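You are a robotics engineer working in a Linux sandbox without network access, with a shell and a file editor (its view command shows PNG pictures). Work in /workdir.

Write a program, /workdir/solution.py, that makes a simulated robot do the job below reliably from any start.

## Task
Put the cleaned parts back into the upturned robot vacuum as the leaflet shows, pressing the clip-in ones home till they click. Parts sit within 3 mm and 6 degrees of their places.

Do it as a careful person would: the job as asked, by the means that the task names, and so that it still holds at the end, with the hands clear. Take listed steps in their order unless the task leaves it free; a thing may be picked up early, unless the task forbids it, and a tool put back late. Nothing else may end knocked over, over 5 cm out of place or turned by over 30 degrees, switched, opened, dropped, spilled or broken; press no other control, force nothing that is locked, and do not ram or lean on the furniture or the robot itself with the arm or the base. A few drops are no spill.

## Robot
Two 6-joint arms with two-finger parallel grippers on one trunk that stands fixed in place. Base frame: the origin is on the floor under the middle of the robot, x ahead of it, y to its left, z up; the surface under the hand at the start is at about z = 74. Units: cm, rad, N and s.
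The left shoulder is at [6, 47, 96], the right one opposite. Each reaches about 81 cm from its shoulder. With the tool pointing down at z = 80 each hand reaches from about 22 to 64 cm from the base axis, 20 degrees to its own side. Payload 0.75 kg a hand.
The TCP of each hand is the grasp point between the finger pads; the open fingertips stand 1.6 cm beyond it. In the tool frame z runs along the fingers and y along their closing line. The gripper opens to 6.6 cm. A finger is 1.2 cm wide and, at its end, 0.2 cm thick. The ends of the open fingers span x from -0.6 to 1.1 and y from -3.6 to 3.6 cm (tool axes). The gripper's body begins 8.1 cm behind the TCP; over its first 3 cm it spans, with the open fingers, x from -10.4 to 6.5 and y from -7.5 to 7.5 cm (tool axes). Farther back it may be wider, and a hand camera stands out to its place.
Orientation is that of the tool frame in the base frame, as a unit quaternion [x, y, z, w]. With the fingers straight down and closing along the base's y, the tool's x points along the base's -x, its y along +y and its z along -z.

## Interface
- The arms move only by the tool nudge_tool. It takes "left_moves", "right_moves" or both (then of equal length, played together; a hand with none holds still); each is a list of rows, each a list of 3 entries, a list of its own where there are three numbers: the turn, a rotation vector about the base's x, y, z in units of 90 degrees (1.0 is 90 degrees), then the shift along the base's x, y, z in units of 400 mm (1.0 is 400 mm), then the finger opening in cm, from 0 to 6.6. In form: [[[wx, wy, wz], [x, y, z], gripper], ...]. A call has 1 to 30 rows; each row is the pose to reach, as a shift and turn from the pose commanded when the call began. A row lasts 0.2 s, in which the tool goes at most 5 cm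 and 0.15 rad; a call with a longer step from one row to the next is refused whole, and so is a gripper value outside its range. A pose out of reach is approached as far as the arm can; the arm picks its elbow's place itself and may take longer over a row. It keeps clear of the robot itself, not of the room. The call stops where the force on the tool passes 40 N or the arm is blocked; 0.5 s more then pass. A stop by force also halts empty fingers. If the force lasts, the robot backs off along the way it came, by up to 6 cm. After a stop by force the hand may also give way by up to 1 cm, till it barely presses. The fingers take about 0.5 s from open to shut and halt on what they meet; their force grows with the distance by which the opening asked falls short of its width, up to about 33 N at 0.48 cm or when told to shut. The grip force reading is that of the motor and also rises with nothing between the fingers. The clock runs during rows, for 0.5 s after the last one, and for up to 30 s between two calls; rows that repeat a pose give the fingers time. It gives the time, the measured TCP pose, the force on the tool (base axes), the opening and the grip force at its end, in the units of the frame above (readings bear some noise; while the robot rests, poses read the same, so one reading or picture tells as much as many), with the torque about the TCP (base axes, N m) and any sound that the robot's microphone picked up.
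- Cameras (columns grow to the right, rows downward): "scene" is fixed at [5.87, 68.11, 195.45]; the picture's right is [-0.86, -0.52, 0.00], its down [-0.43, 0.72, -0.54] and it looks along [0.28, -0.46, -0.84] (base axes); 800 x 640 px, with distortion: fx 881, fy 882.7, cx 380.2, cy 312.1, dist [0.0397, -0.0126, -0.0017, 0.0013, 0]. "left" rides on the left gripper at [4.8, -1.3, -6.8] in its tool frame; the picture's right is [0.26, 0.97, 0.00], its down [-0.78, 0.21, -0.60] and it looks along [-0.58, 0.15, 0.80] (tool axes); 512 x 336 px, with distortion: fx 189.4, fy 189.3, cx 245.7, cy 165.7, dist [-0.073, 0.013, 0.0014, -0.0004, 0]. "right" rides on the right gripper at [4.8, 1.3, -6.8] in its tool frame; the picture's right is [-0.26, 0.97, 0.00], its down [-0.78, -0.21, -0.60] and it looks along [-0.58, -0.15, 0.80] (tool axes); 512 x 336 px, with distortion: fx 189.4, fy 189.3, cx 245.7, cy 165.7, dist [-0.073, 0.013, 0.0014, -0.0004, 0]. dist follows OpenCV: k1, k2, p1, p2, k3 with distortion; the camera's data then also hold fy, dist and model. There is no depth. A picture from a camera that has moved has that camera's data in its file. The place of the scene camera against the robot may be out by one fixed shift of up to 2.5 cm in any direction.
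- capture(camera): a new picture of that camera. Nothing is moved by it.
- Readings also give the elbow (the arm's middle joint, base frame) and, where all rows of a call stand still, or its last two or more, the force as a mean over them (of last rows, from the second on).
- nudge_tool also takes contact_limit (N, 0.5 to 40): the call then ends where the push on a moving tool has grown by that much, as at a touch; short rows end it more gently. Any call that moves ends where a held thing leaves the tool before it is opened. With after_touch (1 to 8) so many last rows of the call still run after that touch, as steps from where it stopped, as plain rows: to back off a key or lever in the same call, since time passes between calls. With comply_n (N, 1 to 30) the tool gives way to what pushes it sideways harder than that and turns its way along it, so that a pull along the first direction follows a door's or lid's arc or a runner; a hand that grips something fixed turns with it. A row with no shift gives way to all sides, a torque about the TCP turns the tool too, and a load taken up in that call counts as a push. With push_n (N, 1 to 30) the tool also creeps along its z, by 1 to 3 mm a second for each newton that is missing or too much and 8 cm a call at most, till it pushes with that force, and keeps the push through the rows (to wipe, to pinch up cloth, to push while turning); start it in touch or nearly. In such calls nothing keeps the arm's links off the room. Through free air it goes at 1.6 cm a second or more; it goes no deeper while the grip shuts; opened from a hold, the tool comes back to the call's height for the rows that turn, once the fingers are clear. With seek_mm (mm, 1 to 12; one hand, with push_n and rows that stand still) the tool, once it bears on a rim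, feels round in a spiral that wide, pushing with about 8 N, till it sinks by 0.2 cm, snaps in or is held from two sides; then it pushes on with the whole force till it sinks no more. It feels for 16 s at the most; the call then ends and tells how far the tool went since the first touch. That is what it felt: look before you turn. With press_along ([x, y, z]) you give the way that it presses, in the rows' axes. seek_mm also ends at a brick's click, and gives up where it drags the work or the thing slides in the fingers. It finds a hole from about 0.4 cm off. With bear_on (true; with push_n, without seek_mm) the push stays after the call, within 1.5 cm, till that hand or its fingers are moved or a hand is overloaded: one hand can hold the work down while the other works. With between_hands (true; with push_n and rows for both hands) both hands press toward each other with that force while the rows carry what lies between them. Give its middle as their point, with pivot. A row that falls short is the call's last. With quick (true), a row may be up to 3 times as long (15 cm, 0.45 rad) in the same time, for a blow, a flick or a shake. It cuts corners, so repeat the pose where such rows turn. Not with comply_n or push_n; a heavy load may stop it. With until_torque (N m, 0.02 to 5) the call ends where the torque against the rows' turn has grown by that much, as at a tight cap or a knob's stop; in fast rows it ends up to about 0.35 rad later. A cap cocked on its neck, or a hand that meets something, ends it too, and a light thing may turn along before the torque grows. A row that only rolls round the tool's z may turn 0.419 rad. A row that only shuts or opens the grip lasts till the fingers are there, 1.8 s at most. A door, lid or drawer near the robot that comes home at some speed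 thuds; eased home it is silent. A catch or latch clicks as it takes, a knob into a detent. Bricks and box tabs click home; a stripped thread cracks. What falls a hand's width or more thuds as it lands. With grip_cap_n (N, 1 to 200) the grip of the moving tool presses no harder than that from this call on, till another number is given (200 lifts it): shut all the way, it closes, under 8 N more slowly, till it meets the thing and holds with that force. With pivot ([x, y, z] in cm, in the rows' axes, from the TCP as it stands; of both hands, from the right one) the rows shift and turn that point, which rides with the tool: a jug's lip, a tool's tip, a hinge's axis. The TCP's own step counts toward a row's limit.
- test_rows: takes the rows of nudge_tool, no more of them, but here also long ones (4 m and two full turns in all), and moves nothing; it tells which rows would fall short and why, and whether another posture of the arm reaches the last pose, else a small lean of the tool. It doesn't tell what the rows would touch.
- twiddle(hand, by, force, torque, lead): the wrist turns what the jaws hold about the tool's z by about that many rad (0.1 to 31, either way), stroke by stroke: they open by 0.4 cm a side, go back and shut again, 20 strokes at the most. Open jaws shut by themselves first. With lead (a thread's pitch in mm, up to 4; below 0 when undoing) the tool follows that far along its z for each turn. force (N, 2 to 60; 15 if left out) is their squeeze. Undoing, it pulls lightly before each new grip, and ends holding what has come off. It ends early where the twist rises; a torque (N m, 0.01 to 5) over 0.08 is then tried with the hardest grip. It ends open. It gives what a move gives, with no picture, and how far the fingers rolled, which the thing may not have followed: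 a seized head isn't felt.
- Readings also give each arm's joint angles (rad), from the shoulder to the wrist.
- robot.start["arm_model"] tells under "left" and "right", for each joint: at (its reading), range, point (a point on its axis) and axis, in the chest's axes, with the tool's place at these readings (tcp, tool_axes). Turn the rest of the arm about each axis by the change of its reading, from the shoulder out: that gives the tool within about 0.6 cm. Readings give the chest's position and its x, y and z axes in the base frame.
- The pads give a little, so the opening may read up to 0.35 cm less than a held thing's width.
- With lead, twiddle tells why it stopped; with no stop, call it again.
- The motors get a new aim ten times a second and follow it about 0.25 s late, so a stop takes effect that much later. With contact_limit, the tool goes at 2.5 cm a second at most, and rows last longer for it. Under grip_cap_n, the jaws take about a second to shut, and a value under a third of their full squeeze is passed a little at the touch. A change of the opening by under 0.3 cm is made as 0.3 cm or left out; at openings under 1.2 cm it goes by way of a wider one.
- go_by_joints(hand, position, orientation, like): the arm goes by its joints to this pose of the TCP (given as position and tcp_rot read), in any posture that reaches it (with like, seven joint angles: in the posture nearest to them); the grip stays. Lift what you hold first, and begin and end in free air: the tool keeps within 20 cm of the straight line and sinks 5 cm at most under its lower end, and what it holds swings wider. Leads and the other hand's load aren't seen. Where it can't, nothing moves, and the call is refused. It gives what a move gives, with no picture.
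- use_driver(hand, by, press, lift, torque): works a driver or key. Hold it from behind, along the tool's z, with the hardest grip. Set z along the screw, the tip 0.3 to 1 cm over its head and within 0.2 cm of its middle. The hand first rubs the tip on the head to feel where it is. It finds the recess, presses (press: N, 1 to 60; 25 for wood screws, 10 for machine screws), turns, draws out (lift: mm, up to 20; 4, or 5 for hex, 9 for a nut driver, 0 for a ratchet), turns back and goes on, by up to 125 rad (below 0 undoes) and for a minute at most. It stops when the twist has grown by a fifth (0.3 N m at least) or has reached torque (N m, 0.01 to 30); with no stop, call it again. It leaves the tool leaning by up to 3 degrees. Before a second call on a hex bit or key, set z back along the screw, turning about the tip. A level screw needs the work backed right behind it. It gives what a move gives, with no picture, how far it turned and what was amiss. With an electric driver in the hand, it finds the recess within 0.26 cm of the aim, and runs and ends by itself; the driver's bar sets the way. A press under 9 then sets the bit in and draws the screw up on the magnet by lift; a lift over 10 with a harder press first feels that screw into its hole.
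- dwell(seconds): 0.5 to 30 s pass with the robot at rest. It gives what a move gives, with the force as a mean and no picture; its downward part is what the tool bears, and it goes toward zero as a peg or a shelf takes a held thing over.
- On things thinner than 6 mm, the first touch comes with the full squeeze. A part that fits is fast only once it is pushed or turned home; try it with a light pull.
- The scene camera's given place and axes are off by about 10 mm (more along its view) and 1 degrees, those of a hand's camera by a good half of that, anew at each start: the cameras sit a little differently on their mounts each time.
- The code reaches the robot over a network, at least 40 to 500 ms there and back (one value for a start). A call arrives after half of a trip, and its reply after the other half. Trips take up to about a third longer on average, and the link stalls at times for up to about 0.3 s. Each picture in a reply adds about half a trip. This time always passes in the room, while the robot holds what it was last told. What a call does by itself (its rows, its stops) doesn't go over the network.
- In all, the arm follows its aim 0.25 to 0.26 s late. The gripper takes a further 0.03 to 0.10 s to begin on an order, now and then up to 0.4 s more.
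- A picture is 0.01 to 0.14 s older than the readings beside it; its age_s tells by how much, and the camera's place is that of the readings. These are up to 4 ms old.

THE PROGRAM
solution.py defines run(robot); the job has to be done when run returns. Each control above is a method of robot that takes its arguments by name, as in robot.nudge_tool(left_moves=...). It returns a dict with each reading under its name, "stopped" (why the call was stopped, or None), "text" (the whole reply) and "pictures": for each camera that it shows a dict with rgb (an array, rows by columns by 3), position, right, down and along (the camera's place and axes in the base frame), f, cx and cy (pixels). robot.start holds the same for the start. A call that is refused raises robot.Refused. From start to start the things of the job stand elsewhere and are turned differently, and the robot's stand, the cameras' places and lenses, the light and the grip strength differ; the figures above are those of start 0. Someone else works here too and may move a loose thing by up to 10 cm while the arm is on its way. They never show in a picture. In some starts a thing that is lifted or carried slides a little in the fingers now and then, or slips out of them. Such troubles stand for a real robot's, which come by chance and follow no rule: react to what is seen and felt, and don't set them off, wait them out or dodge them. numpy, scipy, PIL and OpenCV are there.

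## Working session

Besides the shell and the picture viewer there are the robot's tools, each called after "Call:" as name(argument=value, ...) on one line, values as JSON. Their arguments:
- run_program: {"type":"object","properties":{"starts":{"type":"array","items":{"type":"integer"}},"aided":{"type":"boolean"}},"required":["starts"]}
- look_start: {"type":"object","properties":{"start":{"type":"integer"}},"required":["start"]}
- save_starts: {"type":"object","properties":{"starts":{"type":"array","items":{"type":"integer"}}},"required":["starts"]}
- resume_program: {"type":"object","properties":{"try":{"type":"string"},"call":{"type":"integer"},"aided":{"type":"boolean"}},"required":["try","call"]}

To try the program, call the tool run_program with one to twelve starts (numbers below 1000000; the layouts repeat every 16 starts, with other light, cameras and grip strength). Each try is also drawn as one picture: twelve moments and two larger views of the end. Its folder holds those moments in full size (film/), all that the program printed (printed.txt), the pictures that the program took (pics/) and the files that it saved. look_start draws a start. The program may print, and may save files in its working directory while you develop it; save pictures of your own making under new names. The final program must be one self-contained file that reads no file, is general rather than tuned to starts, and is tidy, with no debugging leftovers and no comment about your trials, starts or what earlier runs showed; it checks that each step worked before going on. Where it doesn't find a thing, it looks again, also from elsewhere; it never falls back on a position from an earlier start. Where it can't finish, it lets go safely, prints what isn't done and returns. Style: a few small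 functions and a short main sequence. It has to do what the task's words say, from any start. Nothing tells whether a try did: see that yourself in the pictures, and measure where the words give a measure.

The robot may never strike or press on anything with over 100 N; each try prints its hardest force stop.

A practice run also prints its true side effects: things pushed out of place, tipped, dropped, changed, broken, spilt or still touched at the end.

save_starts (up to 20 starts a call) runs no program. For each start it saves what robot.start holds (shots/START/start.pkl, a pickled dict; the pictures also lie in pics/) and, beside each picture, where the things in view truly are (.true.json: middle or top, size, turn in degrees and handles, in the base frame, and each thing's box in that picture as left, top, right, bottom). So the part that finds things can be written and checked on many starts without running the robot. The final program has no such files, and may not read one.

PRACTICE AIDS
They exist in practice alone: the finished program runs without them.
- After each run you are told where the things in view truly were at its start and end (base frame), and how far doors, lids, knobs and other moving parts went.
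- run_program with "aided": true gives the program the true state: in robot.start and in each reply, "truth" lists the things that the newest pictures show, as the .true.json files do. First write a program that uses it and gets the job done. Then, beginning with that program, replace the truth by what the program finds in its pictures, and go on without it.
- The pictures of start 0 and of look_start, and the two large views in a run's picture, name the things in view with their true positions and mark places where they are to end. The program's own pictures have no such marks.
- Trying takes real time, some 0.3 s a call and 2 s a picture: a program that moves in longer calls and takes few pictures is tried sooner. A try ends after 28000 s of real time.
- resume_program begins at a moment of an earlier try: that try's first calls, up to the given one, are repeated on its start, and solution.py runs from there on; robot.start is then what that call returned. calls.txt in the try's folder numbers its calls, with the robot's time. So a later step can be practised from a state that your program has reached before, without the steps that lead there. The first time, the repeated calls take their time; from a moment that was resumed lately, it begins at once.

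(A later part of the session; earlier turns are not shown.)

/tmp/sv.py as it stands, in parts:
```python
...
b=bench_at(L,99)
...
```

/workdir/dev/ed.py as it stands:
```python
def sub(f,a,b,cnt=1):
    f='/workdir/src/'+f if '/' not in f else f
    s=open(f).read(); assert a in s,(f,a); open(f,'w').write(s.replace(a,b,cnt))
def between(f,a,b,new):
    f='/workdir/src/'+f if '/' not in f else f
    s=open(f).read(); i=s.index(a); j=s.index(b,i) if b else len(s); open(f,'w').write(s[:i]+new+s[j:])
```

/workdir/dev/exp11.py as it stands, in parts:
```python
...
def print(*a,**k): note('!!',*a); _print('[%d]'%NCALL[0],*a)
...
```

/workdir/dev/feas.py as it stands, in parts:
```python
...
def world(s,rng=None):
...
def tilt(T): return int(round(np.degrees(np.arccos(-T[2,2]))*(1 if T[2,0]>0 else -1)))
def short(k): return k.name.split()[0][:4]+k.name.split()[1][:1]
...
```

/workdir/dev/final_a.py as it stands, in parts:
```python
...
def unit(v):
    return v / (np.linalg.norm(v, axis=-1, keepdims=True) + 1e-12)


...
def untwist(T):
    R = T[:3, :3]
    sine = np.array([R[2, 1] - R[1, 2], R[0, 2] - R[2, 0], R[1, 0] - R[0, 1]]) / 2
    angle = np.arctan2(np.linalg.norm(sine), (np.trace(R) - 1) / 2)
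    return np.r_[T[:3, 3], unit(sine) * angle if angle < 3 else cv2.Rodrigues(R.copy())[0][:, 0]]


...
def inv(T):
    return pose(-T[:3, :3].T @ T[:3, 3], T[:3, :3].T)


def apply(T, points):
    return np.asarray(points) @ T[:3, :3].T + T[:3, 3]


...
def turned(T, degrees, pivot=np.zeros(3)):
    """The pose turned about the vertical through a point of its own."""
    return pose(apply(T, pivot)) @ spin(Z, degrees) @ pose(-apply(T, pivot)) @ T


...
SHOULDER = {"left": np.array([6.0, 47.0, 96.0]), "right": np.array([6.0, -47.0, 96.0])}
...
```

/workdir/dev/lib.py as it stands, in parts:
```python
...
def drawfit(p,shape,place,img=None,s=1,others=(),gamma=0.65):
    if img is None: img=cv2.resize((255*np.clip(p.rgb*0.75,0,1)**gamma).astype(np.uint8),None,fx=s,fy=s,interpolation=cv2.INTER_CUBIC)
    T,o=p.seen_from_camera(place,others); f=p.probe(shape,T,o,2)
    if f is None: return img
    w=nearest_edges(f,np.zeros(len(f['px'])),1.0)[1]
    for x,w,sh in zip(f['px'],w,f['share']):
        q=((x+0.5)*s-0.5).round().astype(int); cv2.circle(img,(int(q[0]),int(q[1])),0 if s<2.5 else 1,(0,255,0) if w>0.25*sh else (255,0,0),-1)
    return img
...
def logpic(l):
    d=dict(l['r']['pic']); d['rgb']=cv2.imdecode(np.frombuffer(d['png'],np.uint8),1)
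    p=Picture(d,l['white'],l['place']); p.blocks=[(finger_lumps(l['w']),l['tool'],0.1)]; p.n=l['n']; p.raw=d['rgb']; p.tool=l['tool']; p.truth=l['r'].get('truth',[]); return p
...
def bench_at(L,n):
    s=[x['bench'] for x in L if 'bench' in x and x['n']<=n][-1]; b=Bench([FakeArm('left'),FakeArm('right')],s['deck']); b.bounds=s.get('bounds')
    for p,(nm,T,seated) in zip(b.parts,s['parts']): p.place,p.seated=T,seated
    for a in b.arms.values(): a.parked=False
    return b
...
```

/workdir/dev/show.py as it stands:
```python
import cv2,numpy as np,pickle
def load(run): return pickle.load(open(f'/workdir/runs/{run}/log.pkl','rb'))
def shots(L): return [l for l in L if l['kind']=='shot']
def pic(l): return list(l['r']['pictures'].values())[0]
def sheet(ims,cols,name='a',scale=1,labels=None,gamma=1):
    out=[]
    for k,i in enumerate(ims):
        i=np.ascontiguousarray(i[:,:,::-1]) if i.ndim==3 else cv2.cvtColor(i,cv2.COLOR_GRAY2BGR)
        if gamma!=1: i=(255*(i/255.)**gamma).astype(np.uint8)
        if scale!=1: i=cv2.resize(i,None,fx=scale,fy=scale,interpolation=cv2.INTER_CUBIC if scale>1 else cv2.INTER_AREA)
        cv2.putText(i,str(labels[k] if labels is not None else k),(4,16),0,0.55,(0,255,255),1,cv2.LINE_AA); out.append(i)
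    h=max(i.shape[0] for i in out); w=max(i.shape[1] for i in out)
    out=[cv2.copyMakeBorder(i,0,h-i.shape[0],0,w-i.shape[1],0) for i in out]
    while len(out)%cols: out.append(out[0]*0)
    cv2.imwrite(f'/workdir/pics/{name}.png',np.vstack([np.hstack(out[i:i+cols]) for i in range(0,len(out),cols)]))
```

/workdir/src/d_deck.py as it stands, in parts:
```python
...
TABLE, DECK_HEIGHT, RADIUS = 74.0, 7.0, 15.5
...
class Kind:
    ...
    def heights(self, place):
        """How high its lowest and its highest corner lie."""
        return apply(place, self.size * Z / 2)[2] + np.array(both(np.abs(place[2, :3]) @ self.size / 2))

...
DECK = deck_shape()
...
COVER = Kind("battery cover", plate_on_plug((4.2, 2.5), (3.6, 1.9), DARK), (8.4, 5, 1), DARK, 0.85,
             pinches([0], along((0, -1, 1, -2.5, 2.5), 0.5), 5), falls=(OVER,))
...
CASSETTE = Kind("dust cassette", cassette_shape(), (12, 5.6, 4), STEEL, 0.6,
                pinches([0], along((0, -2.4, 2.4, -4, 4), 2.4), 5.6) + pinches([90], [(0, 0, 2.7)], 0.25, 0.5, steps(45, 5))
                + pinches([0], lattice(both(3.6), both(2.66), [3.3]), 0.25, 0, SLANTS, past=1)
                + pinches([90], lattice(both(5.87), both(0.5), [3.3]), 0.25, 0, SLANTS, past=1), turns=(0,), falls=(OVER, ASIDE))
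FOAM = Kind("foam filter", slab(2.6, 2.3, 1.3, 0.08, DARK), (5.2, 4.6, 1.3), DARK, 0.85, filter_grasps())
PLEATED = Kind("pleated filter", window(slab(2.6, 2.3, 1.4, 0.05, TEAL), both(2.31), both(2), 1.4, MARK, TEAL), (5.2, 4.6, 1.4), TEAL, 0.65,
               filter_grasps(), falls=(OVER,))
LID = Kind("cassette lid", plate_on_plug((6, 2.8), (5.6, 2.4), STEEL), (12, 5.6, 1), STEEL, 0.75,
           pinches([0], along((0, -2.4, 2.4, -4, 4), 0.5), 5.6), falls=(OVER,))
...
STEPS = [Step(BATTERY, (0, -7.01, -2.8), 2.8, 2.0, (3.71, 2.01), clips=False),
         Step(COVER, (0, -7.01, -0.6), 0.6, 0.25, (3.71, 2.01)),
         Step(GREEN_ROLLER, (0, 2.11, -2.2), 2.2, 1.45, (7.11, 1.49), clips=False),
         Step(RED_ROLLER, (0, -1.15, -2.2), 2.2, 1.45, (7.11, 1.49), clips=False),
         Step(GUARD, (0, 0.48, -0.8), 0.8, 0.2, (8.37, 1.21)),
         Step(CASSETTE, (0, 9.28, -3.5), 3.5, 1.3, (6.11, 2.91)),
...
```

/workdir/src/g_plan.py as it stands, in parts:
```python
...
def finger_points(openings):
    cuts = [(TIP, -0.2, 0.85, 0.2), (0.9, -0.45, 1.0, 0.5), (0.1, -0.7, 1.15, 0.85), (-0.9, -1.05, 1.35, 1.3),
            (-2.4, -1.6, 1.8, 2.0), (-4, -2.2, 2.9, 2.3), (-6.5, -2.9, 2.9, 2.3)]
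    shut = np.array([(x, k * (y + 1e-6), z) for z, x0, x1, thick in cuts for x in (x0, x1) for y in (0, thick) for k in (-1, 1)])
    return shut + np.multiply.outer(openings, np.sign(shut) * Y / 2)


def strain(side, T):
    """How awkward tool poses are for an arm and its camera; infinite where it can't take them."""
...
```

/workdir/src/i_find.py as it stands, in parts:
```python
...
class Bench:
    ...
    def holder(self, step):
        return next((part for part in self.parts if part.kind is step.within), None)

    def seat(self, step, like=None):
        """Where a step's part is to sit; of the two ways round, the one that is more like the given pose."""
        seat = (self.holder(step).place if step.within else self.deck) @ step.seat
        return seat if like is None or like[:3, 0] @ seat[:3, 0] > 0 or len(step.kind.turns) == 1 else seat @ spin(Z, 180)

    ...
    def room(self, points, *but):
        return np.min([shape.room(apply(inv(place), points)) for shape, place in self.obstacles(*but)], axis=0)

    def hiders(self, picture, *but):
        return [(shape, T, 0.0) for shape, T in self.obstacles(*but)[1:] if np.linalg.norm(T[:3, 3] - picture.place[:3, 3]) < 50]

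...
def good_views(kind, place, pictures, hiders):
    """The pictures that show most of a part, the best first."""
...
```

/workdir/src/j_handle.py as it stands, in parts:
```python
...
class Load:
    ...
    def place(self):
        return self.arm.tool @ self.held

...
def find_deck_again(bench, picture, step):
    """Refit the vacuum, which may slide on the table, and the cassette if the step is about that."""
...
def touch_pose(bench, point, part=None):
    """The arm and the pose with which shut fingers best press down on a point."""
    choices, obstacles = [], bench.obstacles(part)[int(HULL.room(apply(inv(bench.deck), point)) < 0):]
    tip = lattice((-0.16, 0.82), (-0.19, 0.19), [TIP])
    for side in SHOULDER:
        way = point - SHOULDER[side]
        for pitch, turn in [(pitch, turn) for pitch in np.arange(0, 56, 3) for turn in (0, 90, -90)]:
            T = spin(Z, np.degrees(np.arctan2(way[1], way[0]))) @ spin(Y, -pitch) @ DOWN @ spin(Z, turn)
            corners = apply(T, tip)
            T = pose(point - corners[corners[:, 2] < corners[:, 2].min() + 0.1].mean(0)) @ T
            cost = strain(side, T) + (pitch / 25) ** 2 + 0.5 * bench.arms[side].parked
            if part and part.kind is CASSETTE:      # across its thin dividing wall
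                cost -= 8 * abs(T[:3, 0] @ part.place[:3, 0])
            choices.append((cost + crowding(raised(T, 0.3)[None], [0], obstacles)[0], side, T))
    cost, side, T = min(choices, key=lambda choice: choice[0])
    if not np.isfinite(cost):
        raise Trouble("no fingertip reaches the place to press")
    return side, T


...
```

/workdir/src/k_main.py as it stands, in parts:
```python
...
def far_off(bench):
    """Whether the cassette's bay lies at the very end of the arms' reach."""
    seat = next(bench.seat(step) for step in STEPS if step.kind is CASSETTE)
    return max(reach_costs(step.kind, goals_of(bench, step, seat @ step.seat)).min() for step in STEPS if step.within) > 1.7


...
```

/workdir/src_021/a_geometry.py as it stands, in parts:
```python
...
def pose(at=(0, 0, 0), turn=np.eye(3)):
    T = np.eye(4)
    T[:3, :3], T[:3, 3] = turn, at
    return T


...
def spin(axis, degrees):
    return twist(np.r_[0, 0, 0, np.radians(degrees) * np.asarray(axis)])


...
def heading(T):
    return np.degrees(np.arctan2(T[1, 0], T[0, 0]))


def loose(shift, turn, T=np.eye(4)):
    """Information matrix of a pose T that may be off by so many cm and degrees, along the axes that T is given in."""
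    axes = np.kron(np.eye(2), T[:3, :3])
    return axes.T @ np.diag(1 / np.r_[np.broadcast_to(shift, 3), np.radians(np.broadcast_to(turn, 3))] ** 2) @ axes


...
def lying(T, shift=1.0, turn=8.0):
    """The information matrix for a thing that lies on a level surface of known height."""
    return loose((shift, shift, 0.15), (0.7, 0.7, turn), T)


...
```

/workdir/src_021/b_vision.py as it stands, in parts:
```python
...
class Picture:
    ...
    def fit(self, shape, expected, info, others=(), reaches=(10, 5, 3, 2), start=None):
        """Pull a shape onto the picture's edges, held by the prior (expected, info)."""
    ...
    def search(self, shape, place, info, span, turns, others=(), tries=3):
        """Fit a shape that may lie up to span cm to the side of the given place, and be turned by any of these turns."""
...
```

View /workdir/pics/a.png

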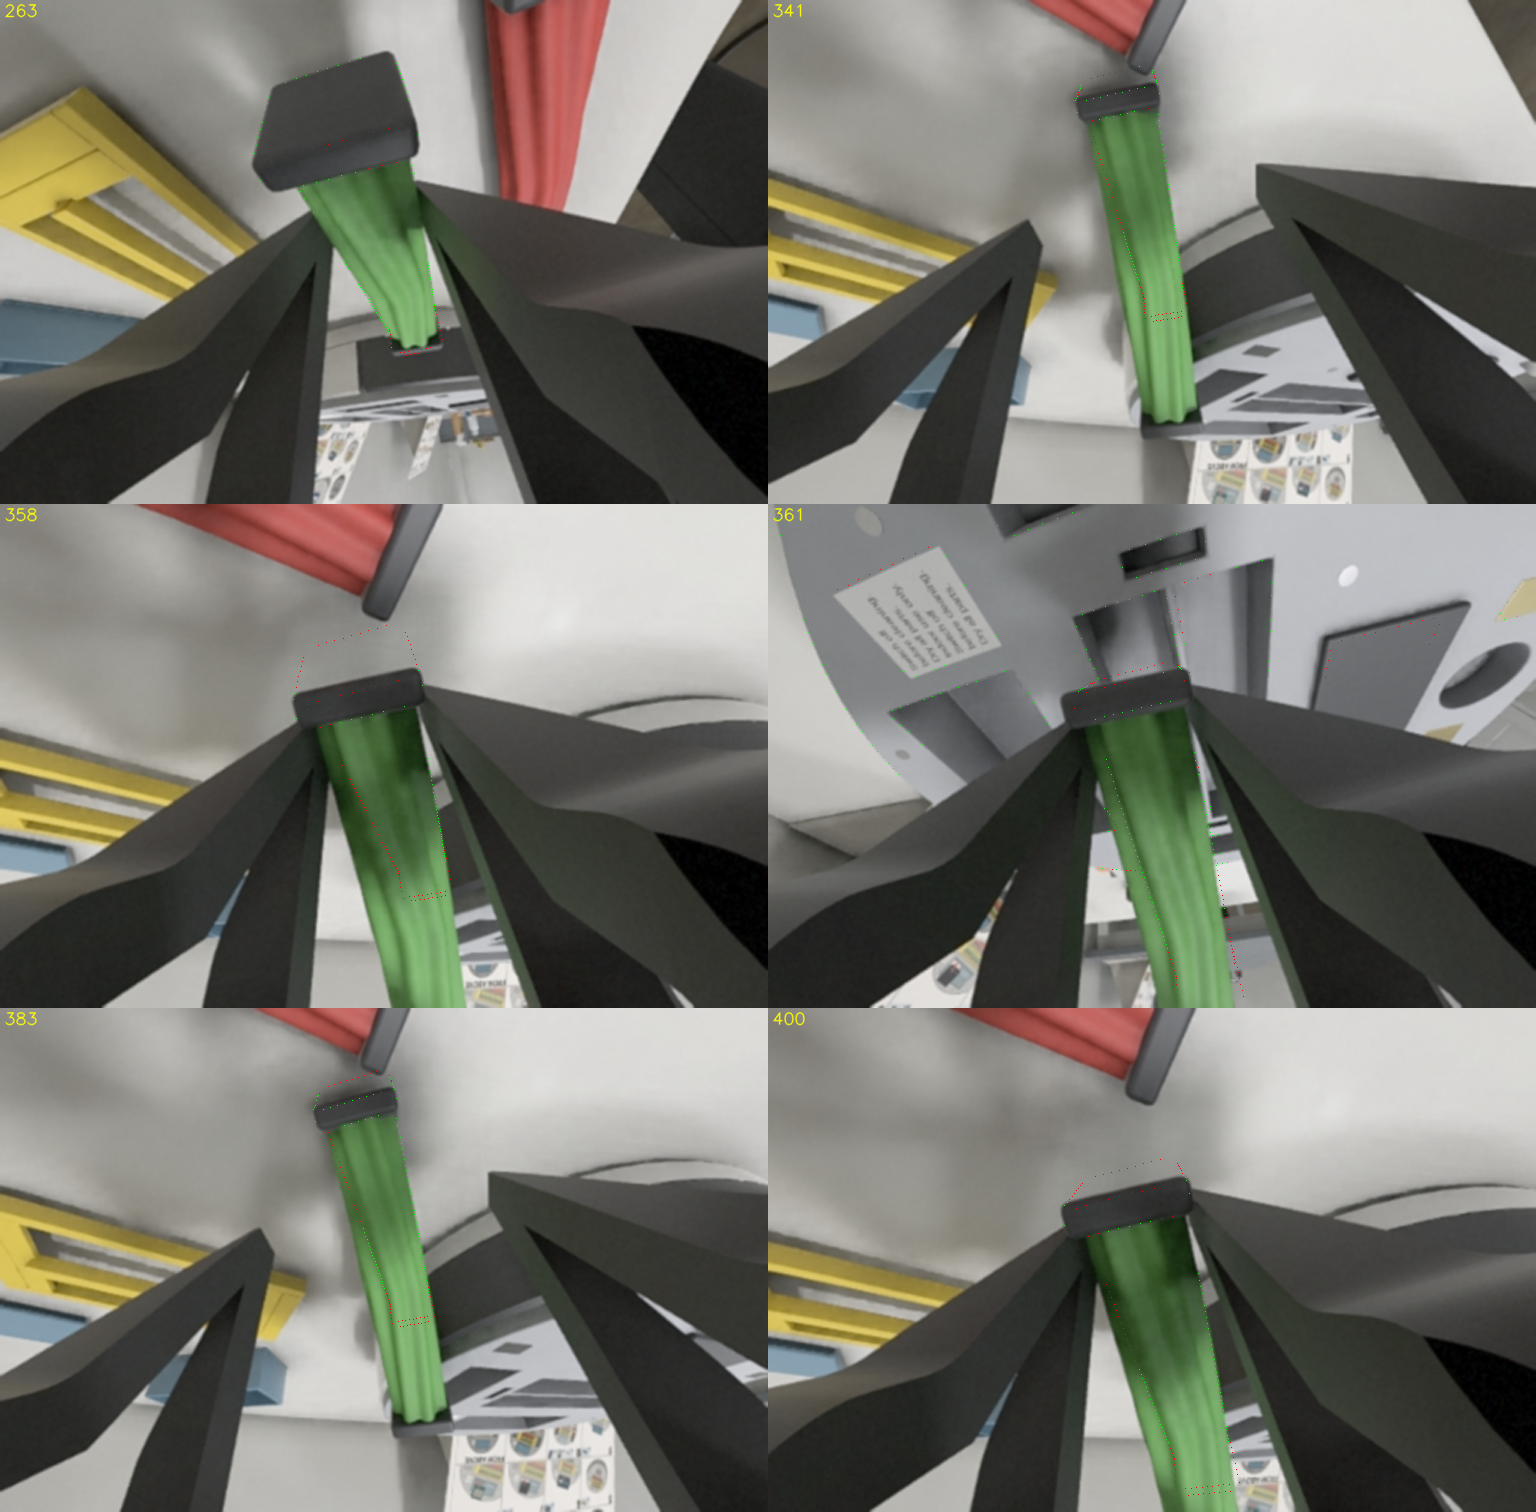

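```bash
cd /workdir/dev; sed -n '/^def lying/,/^def hinged/p;/^def loose/,/^def lying/p' ../src/a_geometry.py ../src/b_vision.py | head -60; sed -n '/    def fit(/,$p' ../src/b_vision.py | head -90; cat > /tmp/p1.py <<'E'
from lib import *
import collections
FLIP=pose(.9*Z)@spin(Y,180)@pose(-.9*Z)
res=[]
for run in sys.argv[2:]:
    L=load(run); n0=[x['n'] for x in L if 'bench' in x][0]; seen=collections.Counter()
    for l in L:
        if l['call']!='capture' or 'place' not in l or l['n']<n0 or l['w']<6.3: continue
        for t in l['r'].get('truth',[]):
            k={'battery cover':COVER,'cassette lid':LID}.get(t['name'])
            if k is None or abs(t['centre'][2]-74.5)>.1 or t['tilt'] not in(0,1,179,180): continue
            d=np.linalg.norm(l['place'][:3,3]-t['centre'])
            if d>30: continue
            key=(k.name,t['tilt']>90,d<17)
            if seen[key]>=8: continue
            p=logpic(l); b=bench_at(L,l['n']); T=pose((*t['centre'][:2],TABLE-.4))@spin(Z,t['yaw'])
            if not good_views(k,T,[p],b.casing): continue
            seen[key]+=1
            f=p.search(k.shape,T,lying(T),2,(-4,0,4),b.casing)
            g=p.fit(k.shape,f.place,loose((1,1,1),(.5,.5,5),f.place),b.casing,(6,4,3,2))
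            U=g.place@FLIP
            if 1:
                a=pose((*g.place[:2,3],TABLE))@spin(Z,heading(g.place)); fa=p.fit(k.shape,a,lying(a),b.casing,(6,4,3,2))
                a=a@k.falls[0].rest; fb=p.fit(k.shape,a,lying(a),b.casing,(6,4,3,2))
            res.append((k.name,t['tilt']>90,run,l['n'],d,g.place[2,3]-TABLE,g.quality/k.usual,fa.quality/k.usual,fb.quality/k.usual,k.heights(fa.place)[0]-TABLE,k.heights(fb.place)[0]-TABLE))
    del L
pickle.dump(res,open(sys.argv[1],'wb'))
E
(PYTHONPATH=.:$PYTHONPATH python3 /tmp/p1.py /tmp/pa.pkl 023_start{0,1,2,3,8,13} & PYTHONPATH=.:$PYTHONPATH python3 /tmp/p1.py /tmp/pb.pkl 024_start{0,1,5,7,10,12}; wait); python3 - <<'E'
import pickle,numpy as np
r=pickle.load(open('/tmp/pa.pkl','rb'))+pickle.load(open('/tmp/pb.pkl','rb'))
np.set_printoptions(precision=2,suppress=True,linewidth=200)
for name in('battery cover','cassette lid'):
  for near in(True,False):
    for fl in(False,True):
        a=np.array([x[4:] for x in r if x[0]==name and x[1]==fl and (x[4]<17)==near and x[6]>.6])
        print(name,'near' if near else 'far','flipped' if fl else 'upright',len(a),'z',np.percentile(a[:,1],[0,10,50,90,100]),'dq',np.percentile(a[:,3]-a[:,4],[0,10,50,90,100]),'za+zb',np.percentile(a[:,5]+a[:,6],[0,10,50,90,100]))
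E
```

```text
def loose(shift, turn, T=np.eye(4)):
    """Information matrix of a pose T that may be off by so many cm and degrees, along the axes that T is given in."""
    axes = np.kron(np.eye(2), T[:3, :3])
    return axes.T @ np.diag(1 / np.r_[np.broadcast_to(shift, 3), np.radians(np.broadcast_to(turn, 3))] ** 2) @ axes


def hinged(shift, turn, T):
    """Like loose, but the turns are about the origin of the frame that T is given in."""
    lever = np.eye(6)
    lever[:3, 3:] = np.cross(T[:3, 3] @ T[:3, :3], np.eye(3)).T
    return lever.T @ loose(shift, turn, T) @ lever


def lying(T, shift=1.0, turn=8.0):
def lying(T, shift=1.0, turn=8.0):
    """The information matrix for a thing that lies on a level surface of known height."""
    return loose((shift, shift, 0.15), (0.7, 0.7, turn), T)


def both(half, middle=0.0):
    return middle - half, middle + half


def lattice(xs, ys, zs):
    return np.stack(np.meshgrid(xs, ys, zs, indexing="ij"), -1).reshape(-1, 3).astype(float)


def steps(half, step):
    return np.arange(-half, half + step / 2, step)


# ---------------------------------------------------------------- edge models

SOLID, ROUND, MARK = range(3)   # a corner of a body, a mere outline, a line drawn on a face
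BLACK, DARK, HOLLOW, PALE, WHITE, ANY, BLUE, STEEL, SLATE, TEAL, GREEN, YELLOW, ORANGE, RED = range(14)
# Least and most brightness against the table, hue, saturation, and whether it is brighter than what lies around it.
TONES = np.array([
    (0, 0.25, 185, 0, -1), (0, 0.45, 185, 0, -1), (0, 0.6, 185, 0, -1), (0.3, 1.5, 185, 0, 0), (0.35, 1.6, 185, 0, 1),
    (0, 9, 0, -1, 0), (0.1, 0.9, 192, 0.28, 0), (0.1, 0.95, 175, 0.16, 0), (0.1, 1.1, 175, 0.1, 0),
    (0.1, 0.9, 148, 0.19, 0), (0.1, 0.9, 79, 0.26, 0), (0.15, 1.1, 18, 0.3, 0), (0.15, 1, 352.5, 0.35, 0), (0.1, 0.9, 331.5, 0.44, 0)])


class Shape:
    """Points along a body's edges, and the convex lumps (sets of planes) that it is made of."""

    def __init__(self, step=0.25):
        self.step, self.rows, self.lumps = step, np.zeros((0, 16)), []

    def add(self, points, along, n1, n2, radius, kind, tone, gap):
        """A row holds a point, the edge's direction, its two faces' normals, its rounding, kind, tone and spacing."""
        columns = [np.broadcast_to(c, points.shape) for c in (points, along, n1, n2)]
        self.rows = np.vstack([self.rows, np.hstack(columns + [np.tile([radius, kind, tone, gap], (len(points), 1))])])
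        return self

    def count(self, length, least):
        return max(least, round(length / self.step))

    def line(self, a, b, n1, n2, radius, kind, tone):
        a, b = np.array(a, float), np.array(b, float)
        length = np.linalg.norm(b - a)
    def fit(self, shape, expected, info, others=(), reaches=(10, 5, 3, 2), start=None):
        """Pull a shape onto the picture's edges, held by the prior (expected, info)."""
        T0, others = self.seen_from_camera(expected, others)
        T = T0 if start is None else inv(self.place) @ start
        for reach in reaches:
            found = self.probe(shape, T, others, reach)
            if found is None:
                return Fit(expected, 0.0, 0.0, np.zeros((6, 6)))
            J, x, off = found["J"], np.zeros(6), untwist(inv(T0) @ T)
            for width in np.array([0.6, 0.45, 0.35, 0.3]) * reach + 0.2:
                where, weight = nearest_edges(found, J @ x, width)
                H = 2 * (J.T * weight) @ J
                x = np.linalg.solve(H + info, 2 * (J.T * weight) @ where - info @ off)
            T = T @ twist(x)
        amount = found["share"].sum()
        return Fit(self.place @ T, nearest_edges(found, J @ x, 1.0)[1].sum() / amount, amount, H)

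    def edge_maps(self, spread):
        """For eight directions, how near each pixel is to an edge that runs that way."""
        if spread not in self.maps:
            gx, gy = (cv2.Sobel(self.rgb, cv2.CV_32F, i, 1 - i, scale=0.25) for i in (1, 0))
            level = 0.1 + cv2.blur(self.rgb, (5, 5)).mean(2)
            slopes = [np.linalg.norm(gx * np.cos(a) + gy * np.sin(a), axis=2) / level for a in np.arange(8) * np.pi / 8]
            edges = [np.float32(np.maximum(slopes[k] - 2 * slopes[k - 4], 0)) ** 2 for k in range(8)]
            edges = [cv2.dilate(e / (e + 0.12 ** 2), np.ones((spread, spread))) for e in edges]
            self.maps[spread] = np.float16([cv2.GaussianBlur(e, (0, 0), spread / 2.5) for e in edges])
        return self.maps[spread]

    def sweep(self, shape, place, shifts, spread, others=()):
        """How well the shape's outline meets edges at each of these shifts (in its own axes)."""
        T, others = self.seen_from_camera(place, others)
        seen, at, _, rim = shape.outline(T, others)
        seen = seen[rim[seen] & self.inside(self.project(apply(T, at[seen])))]
        seen = seen[::max(1, len(seen) // 120)]
        if len(seen) < 6:
            return np.zeros(len(shifts))
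        points, maps = apply(T, at[seen]), self.edge_maps(spread)
        way = self.project(apply(T, at[seen] + 0.01 * shape.rows[seen, 3:6])) - self.project(points)
        bins = np.round(np.arctan2(way[:, 0], -way[:, 1]) * 8 / np.pi).astype(int) % 8
        px = np.round(self.project(points + (shifts @ T[:3, :3].T)[:, None])).astype(int)
        return maps[bins, px[..., 1].clip(0, maps.shape[1] - 1), px[..., 0].clip(0, maps.shape[2] - 1)].mean(1, float)

    def search(self, shape, place, info, span, turns, others=(), tries=3):
        """Fit a shape that may lie up to span cm to the side of the given place, and be turned by any of these turns."""
        pixel = np.linalg.norm(place[:3, 3] - self.place[:3, 3]) / self.f[0]
        grid = steps(np.ceil(span / 3 / pixel) * 3 * pixel, 3 * pixel)
        shifts, starts = lattice(grid, grid, [0]), []
        for turn in turns:
            T = turned(place, turn, (shape.rows[:, :3].min(0) + shape.rows[:, :3].max(0)) / 2)
            score = self.sweep(shape, T, shifts @ T[:3, :3], 5, others)
            starts.append((score.max(), pose(shifts[score.argmax()]) @ T))
        starts = [T for _, T in sorted(starts, key=lambda s: -s[0])[:tries]]
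        return max((self.fit(shape, T, info, others, (8, 5, 3, 2)) for T in starts), key=lambda fit: fit.quality)

    def shows(self, points, others=()):
        """Which of these points of the room are in the picture and not hidden, and their pixels."""
        local = apply(inv(self.place), points)
        px = self.project(local)
        seen = self.inside(px) & (local[:, 2] > 0.55 * np.linalg.norm(local, axis=1))
        for shape, place, margin in [*self.blocks, *others]:
            to = inv(place)
            seen[seen] = ~shape.hides(apply(to, self.place[:3, 3]), apply(to, points[seen]), margin)
        return seen, px


class Fit:
    """A pose, the share of the visible edges that agree with it, their amount, and the information they give."""

    def __init__(self, place, quality, amount, info):
        self.place, self.quality, self.amount, self.info = place, quality, amount, info


def nearest_edges(found, guess, width):
    weight = found["score"] * np.exp(-0.5 * ((found["where"] - guess[:, None]) / width) ** 2)
    best = weight.argmax(1)[:, None]
    return np.take_along_axis(found["where"], best, 1)[:, 0], np.take_along_axis(weight, best, 1)[:, 0] * found["share"]
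battery cover near upright 20 z [-0.17 -0.12 -0.01  0.13  0.44] dq [0.02 0.24 0.47 0.75 0.89] za+zb [0.21 0.37 0.62 0.86 0.96]
battery cover near flipped 11 z [-0.77 -0.76 -0.5  -0.45 -0.44] dq [0.   0.19 0.29 0.39 0.42] za+zb [-0.77 -0.75 -0.41 -0.09  0.16]
battery cover far upright 57 z [-0.25 -0.14  0.04  0.23  0.73] dq [0.19 0.36 0.46 0.56 0.57] za+zb [-0.14  0.3   0.52  0.81  1.45]
battery cover far flipped 54 z [-0.83 -0.78 -0.7  -0.48  0.16] dq [0.25 0.29 0.38 0.46 0.53] za+zb [-0.73 -0.52 -0.38 -0.09  0.62]
cassette lid near upright 14 z [-0.65 -0.08  0.02  0.12  0.12] dq [-0.12  0.25  0.35  0.43  0.46] za+zb [-1.26  0.45  0.58  0.83  0.91]
cassette lid near flipped 3 z [-0.56 -0.54 -0.47 -0.46 -0.45] dq [0.14 0.14 0.14 0.23 0.25] za+zb [-0.71 -0.64 -0.35 -0.27 -0.25]
cassette lid far upright 54 z [-1.05 -0.42  0.06  0.26  0.44] dq [-0.13  0.12  0.28  0.4   0.47] za+zb [-0.81 -0.21  0.47  0.88  1.27]
cassette lid far flipped 10 z [-0.54 -0.54 -0.47 -0.33 -0.21] dq [0.19 0.19 0.23 0.32 0.35] za+zb [-0.43 -0.34 -0.23 -0.03  0.11]
```

```bash
cd /workdir/runs; show(){ awk -v a=$2 -v b=$3 '{n=substr($1,2,length($1)-2)+0; if(n>=a&&n<=b) print}' $1/trace.txt | grep -v "approach" | cut -c1-190; }; show 024_start7 1080 1257; echo; show 024_start10 800 1045; grep -l "not felt" */trace.txt */printed.txt
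```

```text
[1080] check n0 q0.92 w5.49 held [-0.17 -0.0 0.01] [0.1 0.3 -0.1]
[1080] pick n21 True w5.49 up None
[1081] DROP cassette lid from [ 64.21 -21.87  89.99]
[1084] !! a part is no longer in the fingers
[1086] locate n2 cassette lid at [ 63.91 -22.28 74.11] up 1.00 TRUE ([63.7, -23.2, 74.5], 0)
[1086] choose_route n0 cassette lid right w5.6 tilt -20/-20 turn 180 from [ 64. -22.] to [54. -6.]
[1100] lower n6 above -0.35 off [-0.27 -0.13] rot [-0.6 1. -0.8] F [ 5.3 2. -0.9]
[1103] check n0 q0.83 w5.49 held [-0.41 -0.0 -0.21] [0.3 -1.1 0.2]
[1103] pick n17 True w5.49 up None
[1105] check n0 q0.68 w5.49 held [-0.41 -0.0 -0.21] [0.3 -1.1 0.2]
[1105] find_deck_again n0 q0.57 a61 d [-0.25 0.14 0.01] | rel [0.17 0.36 3.9] [-0.0 1.1 0.3] TRUE deck xy [0.5 9.6] foot 3.5 yaw -180 tilt 0
[1121] lower n4 above 0.30 off [0.13 0.01] rot [ 0.5 -0.4 -0.1] F [5.4 2.1 4. ]
[1122] check n0 q0.53 w5.49 held [-0.41 -0.0 -0.21] [0.3 -1.1 0.2]
[1122] find_deck_again n0 q0.60 a79 d [-0.02 -0.01 -0.05] | rel [0.02 0.14 0.71] [0.4 0.6 -0.0] TRUE deck xy [0.3 9.4] foot 0.4 yaw -180 tilt 0
[1124] check n0 q0.61 w5.49 held [-0.41 -0.0 -0.21] [0.3 -1.1 0.2]
[1124] find_deck_again n0 q0.56 a82 d [-0.05 0.01 0.01] | rel [0.14 -0.51 1.63] [-1.6 -0.7 0.1] TRUE deck xy [0.5 8.7] foot 1.1 yaw -180 tilt 2
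[1137] lower n4 above 0.29 off [0.1 0.04] rot [ 0.5 -0.8 0.4] F [1.9 2. 2.9]
[1138] check n0 q0.51 w5.49 held [-0.41 -0.0 -0.21] [0.3 -1.1 0.2]
[1138] find_deck_again n0 q0.59 a77 d [ 0.03 0.01 -0. ] | rel [-0.16 0.08 0.77] [0.8 0.4 0.7] TRUE deck xy [0.3 9.3] foot 0.4 yaw -180 tilt 1
[1140] check n0 q0.64 w5.49 held [-0.41 -0.0 -0.21] [0.3 -1.1 0.2]
[1140] find_deck_again n0 q0.56 a86 d [-0.04 -0. 0. ] | rel [0.36 -0.44 1.68] [-0.5 -0.4 0.8] TRUE deck xy [0.7 8.8] foot 1.3 yaw -180 tilt 1
[1165] lower n7 above 0.21 off [-0.09 -0.04] rot [ 0.4 0.3 -0.1] F [2.2 1.6 0.3]
[1166] check n0 q0.49 w5.49 held [-0.41 -0.0 -0.21] [0.3 -1.1 0.2]
[1166] find_deck_again n0 q0.60 a82 d [ 0.03 -0.02 0.01] | rel [0.02 -0.11 0.67] [-0.4 0.4 -0.1] TRUE deck xy [0.4 9.1] foot 0.3 yaw 179 tilt 1
[1168] check n0 q0.72 w5.49 held [-0.41 -0.0 -0.21] [0.3 -1.1 0.2]
[1168] find_deck_again n0 q0.55 a74 d [ 0. 0. -0.02] | rel [0.28 -0.46 2.27] [-1.6 -0.6 0.0] TRUE deck xy [0.7 8.7] foot 1.8 yaw -180 tilt 2
[1185] lower n8 above 0.16 off [0.06 0.12] rot [ 1. -0.7 0.1] F [-3.5 -1.4 2.8]
[1186] check n0 q0.50 w5.49 held [-0.41 -0.0 -0.21] [0.3 -1.1 0.2]
[1186] find_deck_again n0 q0.59 a82 d [-0. 0.01 0.02] | rel [-0.16 -0.02 0.59] [0.9 1.0 0.0] TRUE deck xy [0.2 9.2] foot 0.3 yaw -180 tilt 1
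[1187] !! the cassette lid does not go into its place
[1189] check n0 q0.86 w5.49 held [-0.52 -0.0 -0.18] [0.3 -0.6 0.2]
[1203] lower n8 above 0.21 off [0.08 0.05] rot [ 0.2 0.1 -0.4] F [8.6 3. 1. ]
[1208] locate n2 cassette lid at [ 63.87 -22.32 74.18] up 1.00 TRUE ([63.7, -23.2, 74.5], 0)
[1208] choose_route n0 cassette lid right w5.6 tilt 35/35 turn 180 from [ 64. -22.] to [54. -6.]
[1221] lower n3 above 0.02 off [0.03 0.17] rot [ 0.3 -0.7 -0.2] F [1.8 0.5 2.6]
[1224] check n0 q1.07 w5.49 held [-0.11 0.0 -0.09] [0.7 -0.6 0.5]
[1224] pick n16 True w5.49 up None
[1226] check n0 q0.77 w5.49 held [-0.11 0.0 -0.09] [0.7 -0.6 0.5]
[1226] find_deck_again n0 q0.75 a229 d [ 0.1 -0.02 0.01] | rel [-0.35 0.46 4.2] [0.5 0.7 0.4] TRUE deck xy [-0. 9.7] foot 4.0 yaw -180 tilt 0
[1240] lower n7 above -0.02 off [-0.02 0.19] rot [ 0.8 -0. -0.4] F [7.9 5.4 4.2]
[1241] check n0 q0.75 w5.49 held [-0.11 0.0 -0.09] [0.7 -0.6 0.5]
[1241] find_deck_again n0 q0.73 a95 d [ 0.03 -0.02 -0.03] | rel [-0.23 0.0 0.32] [-0.3 0.6 -0.2] TRUE deck xy [0.1 9.2] foot 0.1 yaw -180 tilt 1
[1252] HEARD snap F [-7.6 -7.   0.9]
[1255] lower n4 above 0.98 off [0.22 0.18] rot [-0.4 0.1 -0. ] F [-4.5 -3.7 3.9]
[1256] press n12 HOME clicked True
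[1256] !! DONE cassette lid

[810] lower n5 above 0.05 off [0.03 0. ] rot [-0.2 0. -0.7] F [-2. 0.4 8.7]
[813] UPSET cassette lid 1 right -49 55
[825] lower n4 above -0.05 off [ 0.01 -0.02] rot [ 0. 0.5 -0.5] F [-4.7 0.6 2.8]
[828] check n0 q0.80 w5.49 held [-0.01 -0.03 -0.25] [-0.6 0.0 0.0]
[828] pick n15 True w5.49 up None
[831] check n0 q0.70 w5.49 held [-0.01 -0.03 -0.25] [-0.6 0.0 0.0]
[844] lower n7 above 0.16 off [-0.09 0.05] rot [ 0.1 0.5 -0.1] F [ 4. -2. 9.3]
[849] locate n2 cassette lid at [ 32.82 -62.28 73.7 ] up 1.00 TRUE ([33.1, -62.3, 74.5], 180)
[849] choose_route n0 cassette lid right w5.6 tilt 11/10 turn 180 from [ 33. -62.] to [ 49. -11.]
[866] lower n8 above 0.10 off [-0.1 0.01] rot [ 0.5 1.7 -0.7] F [-10.6 7.5 18.8]
[869] check n0 q0.95 w5.49 held [-0.19 -0.0 0.14] [0.2 0.3 -0.7]
[869] pick n20 True w5.49 up None
[872] check n0 q0.59 w5.49 held [-0.19 -0.0 0.14] [0.2 0.3 -0.7]
[872] find_deck_again n0 q0.63 a98 d [0.05 0.09 0.24] | rel [0.14 0.17 2.78] [-0.4 -2.6 1.2] TRUE deck xy [0.2 9.5] foot 2.7 yaw 1 tilt 177
[881] lower n3 above -0.12 off [ 0.06 -0.01] rot [-0.5 0.2 -0.3] F [7.4 4.8 1. ]
[882] check n0 q0.62 w5.49 held [-0.19 -0.0 0.14] [0.2 0.3 -0.7]
[882] find_deck_again n0 q0.72 a110 d [-0.03 -0.02 -0.06] | rel [0.03 0.08 0.24] [-0.6 -0.3 -0.2] TRUE deck xy [0.1 9.4] foot 0.4 yaw 0 tilt 178
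[902] lower n3 above 1.57 off [0.07 0. ] rot [ 0.4 -0. 0.2] F [1.4 1.1 3.3]
[903] press n18 NOT HOME clicked False
[906] find_deck_again n0 q0.71 a150 d [-0.03 0.04 -0.02]
[906] lies_in_bay n3 False [-0.05 -0.09 0.36] [-8.3 -0.7 0.1] TRUE deck xy [0.1 9.5] foot 0.4 yaw 0 tilt 180 vac [40.4, -12.0] -85.0
[906] !! the cassette lid lies askew
[906] locate n0 cassette lid at [ 49.61 -11.33 81.04] up 0.99 TRUE ([49.9, -11.3, 81.9], 180)
[906] choose_route n0 NONE cassette lid at [ 49.61 -11.33 81.04]
[918] lower n4 above 1.27 off [0.19 0.04] rot [ 0.6 -0.2 -0. ] F [-3.7 -5.2 3.4]
[920] rub n14 cassette lid TRUE deck xy [-0. 9.9] foot 0.4 yaw -1 tilt 180 vac [40.4, -12.0] -85.0
[936] lower n4 above 1.58 off [0.44 0.27] rot [ 1.3 -1.9 0.3] F [-3.4 -3.3 8.7]
[937] press n17 NOT HOME clicked False
[940] find_deck_again n0 q0.75 a149 d [ 0.02 -0.02 0.01]
[940] lies_in_bay n3 False [0.36 -0.14 1.33] [-3.0 -1.6 0.4] TRUE deck xy [-0.2 10.2] foot 0.4 yaw -1 tilt 180 vac [40.4, -12.0] -85.0
[940] !! the cassette lid lies askew
[940] locate n0 cassette lid at [ 49.59 -10.92 82. ] up 1.00 TRUE ([50.5, -10.9, 81.9], 180)
[940] choose_route n0 cassette lid right w5.6 tilt -4/0 turn 180 from [ 50. -11.] to [ 49. -11.]
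[942] pick n2 False w6.60 up 0.99
[942] choose_route n0 cassette lid right w5.6 tilt 4/-5 turn 180 from [ 50. -11.] to [ 49. -11.]
[958] lower n6 above -0.22 off [-0.12 -0.06] rot [-0.1 -0.1 0. ] F [0. 0.6 0.7]
[960] !! a part is no longer in the fingers
[973] lower n3 above 1.61 off [0.2 0.18] rot [ 0.6 -0.4 -0. ] F [-7.1 -3.2 7.8]
[974] press n14 NOT HOME clicked False
[977] find_deck_again n0 q0.74 a147 d [-0.01 0.01 -0.02]
[977] lies_in_bay n3 False [0.12 -1.03 0.44] [8.2 -1.6 0.2] TRUE deck xy [-0.3 10.4] foot 0.4 yaw -1 tilt 180 vac [40.4, -12.0] -85.0
[977] !! the cassette lid lies askew
[977] locate n0 cassette lid at [ 50.51 -11.08 81.1 ] up 0.99 TRUE ([50.7, -10.8, 81.9], 180)
[977] choose_route n0 cassette lid right w5.6 tilt 38/35 turn 180 from [ 51. -11.] to [ 49. -11.]
[999] lower n13 above 0.18 off [0.12 0.04] rot [0.6 0.5 0.2] F [ 0.5 -0.5 4.7]
[1002] check n0 q0.63 w5.15 held [-0.84 -0.0 0.29] [-0.2 5.5 0.0]
[1002] pick n25 True w5.15 up None
[1004] check n0 q0.58 w5.15 held [-0.84 -0.0 0.29] [-0.2 5.5 0.0]
[1004] find_deck_again n0 q0.76 a190 d [-0.01 0.06 0.03] | rel [-0.11 0.27 4.32] [0.8 0.6 -0.1] TRUE deck xy [-0.3 9.4] foot 4.0 yaw 1 tilt 168
[1017] lower n5 above 0.22 off [0.06 0.05] rot [ 0.1 0.4 -0.5] F [6.1 2.3 1. ]
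[1018] check n0 q0.45 w5.15 held [-0.84 -0.0 0.29] [-0.2 5.5 0.0]
[1018] find_deck_again n0 q0.76 a61 d [ 0.04 -0.05 -0.01] | rel [-0.14 0.11 0.52] [-0.8 0.0 -0.1] TRUE deck xy [-0.2 9.2] foot 0.4 yaw 0 tilt 169
[1039] lower n4 above 1.54 off [0.08 0.07] rot [ 0.4 -0.6 0.1] F [-0.7 0.1 7.7]
[1040] press n19 NOT HOME clicked False
[1043] find_deck_again n0 q0.71 a147 d [-0.01 -0. -0.01]
[1043] lies_in_bay n3 LOST TRUE deck xy [-0.4 9.1] foot 0.4 yaw 0 tilt 180 vac [40.4, -12.0] -85.0
[1043] !! the cassette lid lies askew
[1045] take_stock n0 missing ['cassette lid']
024_start1/trace.txt
024_start10/trace.txt
024_start7/trace.txt
014_start8/printed.txt
024_start1/printed.txt
024_start10/printed.txt
024_start7/printed.txt
```

```bash
cd /workdir/dev; cat ../runs/019_start101/printed.txt | head; python3 - <<'E'
import pickle,numpy as np
r=pickle.load(open('/tmp/pa.pkl','rb'))+pickle.load(open('/tmp/pb.pkl','rb'))
print([(x[0][:3],round(x[8],2)) for x in r if x[1] and x[4]<17])
E
cat > /tmp/f1.py <<'E'
from lib import *
import lib
L=load('024_start0'); b=bench_at(L,778); p=logpic([l for l in L if l['n']==778][0])
step=STEPS[6]; part=b.parts[6]; part.place=b.seat(step)
f=find_deck_again(b,p,step); print(f.quality,b.deck[:3,3],heading(b.deck),b.holder(step).place[:3,3],heading(b.holder(step).place))
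img=drawfit(p,DECK,b.deck,s=3); img=drawfit(p,CASSETTE.shape,b.holder(step).place,img,s=3,others=b.casing)
hid=b.hiders(p,part); fit=p.fit(FOAM.shape,b.seat(step),loose(.25,2.5),hid,(8,5,3,2)); print(fit.quality,fit.amount,untwist(inv(b.seat(step))@fit.place))
img=drawfit(p,FOAM.shape,fit.place,img,s=3,others=hid)
sheet([img[:600,300:1300]],1,'a')
E
PYTHONPATH=.:$PYTHONPATH python3 /tmp/f1.py
```

```text
[('dust cassette', [55.2, -4.3, 79.4], 0, [77.4, 81.4]), ('cassette lid', [55.2, -4.3, 81.5], 0, [81.0, 82.0])]
False
[('dust cassette', [55.2, -4.4, 79.4], 0, [77.4, 81.4]), ('cassette lid', [55.2, -4.3, 81.5], 0, [81.0, 82.0])]
False
[('dust cassette', [55.1, -4.4, 79.4], 0, [77.4, 81.4]), ('cassette lid', [55.2, -4.3, 81.5], 0, [81.0, 82.0])]
[('bat', np.float64(0.94)), ('cas', np.float64(0.99)), ('bat', np.float64(0.8)), ('cas', np.float64(1.04)), ('bat', np.float64(0.81)), ('bat', np.float64(0.66)), ('bat', np.float64(0.68)), ('bat', np.float64(0.71)), ('bat', np.float64(0.71)), ('bat', np.float64(0.78)), ('bat', np.float64(0.9)), ('cas', np.float64(0.9)), ('bat', np.float64(0.73)), ('bat', np.float64(0.71))]
0.6282201636921259 [42.496 -2.966 80.914] -91.9348582412707 [51.843 -3.207 77.39 ] -91.84019317736833
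0.35903000063166873 40.26729308340474 [ 0.028  0.03  -0.032 -0.004 -0.009  0.005]
```

View /workdir/pics/a.png

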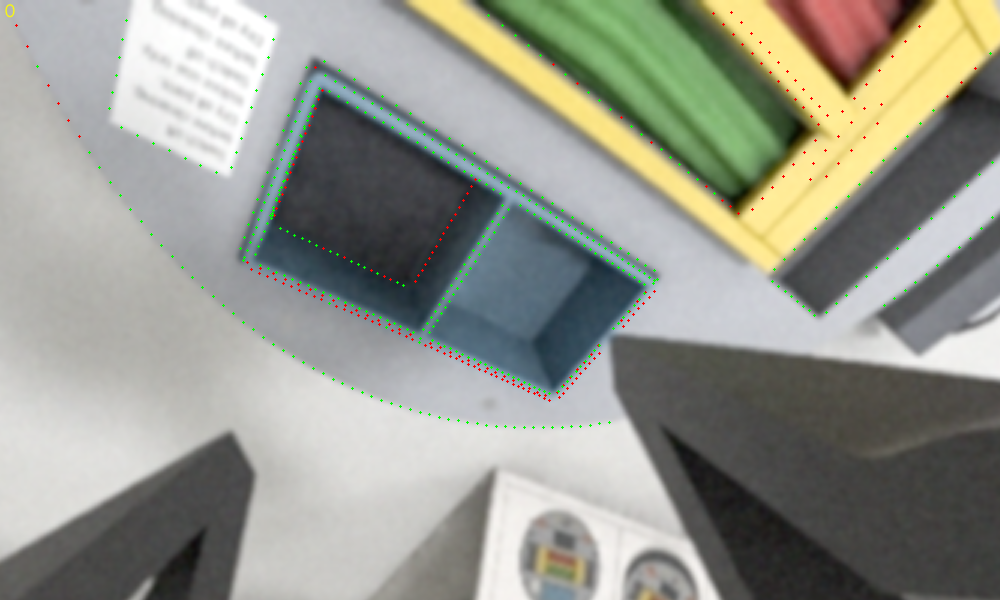

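```bash
cd /workdir/dev; cat > /tmp/t1.py <<'E'
from feas import *
for s in range(16):
    b=world(s); out=[]
    for step in STEPS[:8]:
        part=next(p for p in b.parts if p.kind is step.kind and not p.seated)
        if step.kind is CASSETTE and far_off(b):
            d=pose(3.2*unit((SHOULDER['right']-b.deck[:3,3])*[1,1,0]))@turned(b.deck,-8)
            for p in b.parts:
                if p.seated: p.place=d@inv(b.deck)@p.place
            b.deck=d
        part.place,part.seated=b.seat(step),True
        if step.within:
            b.arms['left'].parked=True
            side,T=touch_pose(b,part.top,part); c=b.holder(step)
            f=finger_points(0); pts=np.vstack([f[i]+(f[i+8]-f[i])*np.linspace(0,1,6)[:,None] for i in range(len(f)-8)])
            out.append('%s %s tilt %d room %.2f'%(short(step.kind),side,abs(tilt(T)),CASSETTE.shape.room(apply(inv(c.place)@T,pts)).min()))
    print(s,out)
E
PYTHONPATH=.:$PYTHONPATH python3 /tmp/t1.py
cat > /tmp/e1.py <<'E'
from ed import *
sub('j_handle.py','''            cost = strain(side, T) + (pitch / 25) ** 2 + 0.5 * bench.arms[side].parked
''','''            if part and part.kind in (FOAM, PLEATED):   # away from the wall that the fingers lean toward
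                T = pose((2.2 if part.kind is FOAM else 1) * T[:3, 2] * [1, 1, 0]) @ T
            cost = strain(side, T) + (pitch / 25) ** 2 + 0.5 * bench.arms[side].parked
''')
E
PYTHONPATH=.:$PYTHONPATH python3 /tmp/e1.py; PYTHONPATH=.:$PYTHONPATH python3 /tmp/t1.py
```

```text
0 ['foamf right tilt 18 room 0.11', 'pleaf right tilt 18 room 0.79']
1 ['foamf right tilt 15 room 0.18', 'pleaf right tilt 15 room 0.73']
2 ['foamf right tilt 21 room -0.01', 'pleaf right tilt 21 room 0.77']
3 ['foamf right tilt 0 room 0.53', 'pleaf right tilt 0 room 1.02']
4 ['foamf right tilt 18 room 0.11', 'pleaf right tilt 15 room 0.68']
5 ['foamf right tilt 18 room 0.11', 'pleaf right tilt 18 room 0.81']
6 ['foamf left tilt 18 room 0.11', 'pleaf left tilt 18 room 0.70']
7 ['foamf right tilt 15 room 0.18', 'pleaf right tilt 15 room 0.73']
8 ['foamf right tilt 3 room 0.60', 'pleaf right tilt 3 room 1.03']
9 ['foamf right tilt 12 room 0.29', 'pleaf right tilt 12 room 0.74']
10 ['foamf right tilt 0 room 0.56', 'pleaf right tilt 0 room 1.08']
11 ['foamf right tilt 3 room 0.60', 'pleaf right tilt 3 room 1.05']
12 ['foamf right tilt 15 room 0.18', 'pleaf right tilt 15 room 0.73']
13 ['foamf right tilt 9 room 0.19', 'pleaf right tilt 9 room 0.83']
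14 ['foamf right tilt 24 room -0.04', 'pleaf right tilt 24 room 0.66']
15 ['foamf right tilt 27 room -0.06', 'pleaf right tilt 27 room 0.58']
0 ['foamf right tilt 21 room 0.32', 'pleaf right tilt 21 room 0.85']
1 ['foamf right tilt 15 room 0.43', 'pleaf right tilt 15 room 0.90']
2 ['foamf right tilt 21 room 0.34', 'pleaf right tilt 21 room 0.92']
3 ['foamf right tilt 0 room 0.53', 'pleaf right tilt 0 room 1.02']
4 ['foamf right tilt 18 room 0.31', 'pleaf right tilt 18 room 0.83']
5 ['foamf right tilt 21 room 0.33', 'pleaf right tilt 21 room 0.86']
6 ['foamf left tilt 18 room 0.33', 'pleaf left tilt 18 room 0.84']
7 ['foamf right tilt 15 room 0.43', 'pleaf right tilt 15 room 0.90']
8 ['foamf right tilt 3 room 0.53', 'pleaf right tilt 3 room 1.06']
9 ['foamf right tilt 15 room 0.43', 'pleaf right tilt 15 room 0.90']
10 ['foamf right tilt 0 room 0.56', 'pleaf right tilt 0 room 1.08']
11 ['foamf right tilt 3 room 0.53', 'pleaf right tilt 3 room 1.06']
12 ['foamf right tilt 18 room 0.35', 'pleaf right tilt 15 room 0.90']
13 ['foamf right tilt 9 room 0.40', 'pleaf right tilt 9 room 0.89']
14 ['foamf right tilt 24 room 0.29', 'pleaf right tilt 24 room 0.82']
15 ['foamf right tilt 30 room 0.01', 'pleaf right tilt 27 room 0.71']
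```

```bash
cd /workdir/dev; cat > /tmp/e1.py <<'E'
from ed import *
sub('j_handle.py','''            if part and part.kind in (FOAM, PLEATED):   # away from the wall that the fingers lean toward
                T = pose((2.2 if part.kind is FOAM else 1) * T[:3, 2] * [1, 1, 0]) @ T
''','''            if part and part.kind is FOAM:          # it lies deep, so keep away from the wall that the fingers lean toward
                T = pose(2.2 * T[:3, 2] * [1, 1, 0]) @ T
''')
E
PYTHONPATH=.:$PYTHONPATH python3 /tmp/e1.py; for f in 2.6 3.0 3.4; do sed -i "s/T = pose([0-9.]* \* T\[:3, 2\] \* \[1, 1, 0\]) @ T/T = pose($f * T[:3, 2] * [1, 1, 0]) @ T/" ../src/j_handle.py; PYTHONPATH=.:$PYTHONPATH python3 /tmp/t1.py | awk '{printf "%s/%s ",$5,substr($7,1,4)} END{print ""}'; done
```

```text
21/0.43 15/0.43 21/0.45 0/0.53 18/0.44 21/0.43 21/0.22 15/0.43 3/0.52 15/0.43 0/0.56 3/0.52 18/0.44 9/0.54 27/0.16 30/0.15 
21/0.27 15/0.43 21/0.45 0/0.53 18/0.48 21/0.45 21/0.26 15/0.43 3/0.50 15/0.43 0/0.56 3/0.50 18/0.35 9/0.58 27/0.30 30/0.15 
21/0.43 15/0.47 24/0.44 0/0.53 21/0.43 21/0.43 21/0.34 15/0.47 3/0.53 15/0.47 0/0.56 3/0.49 18/0.43 12/0.56 27/0.33 30/0.15 
```

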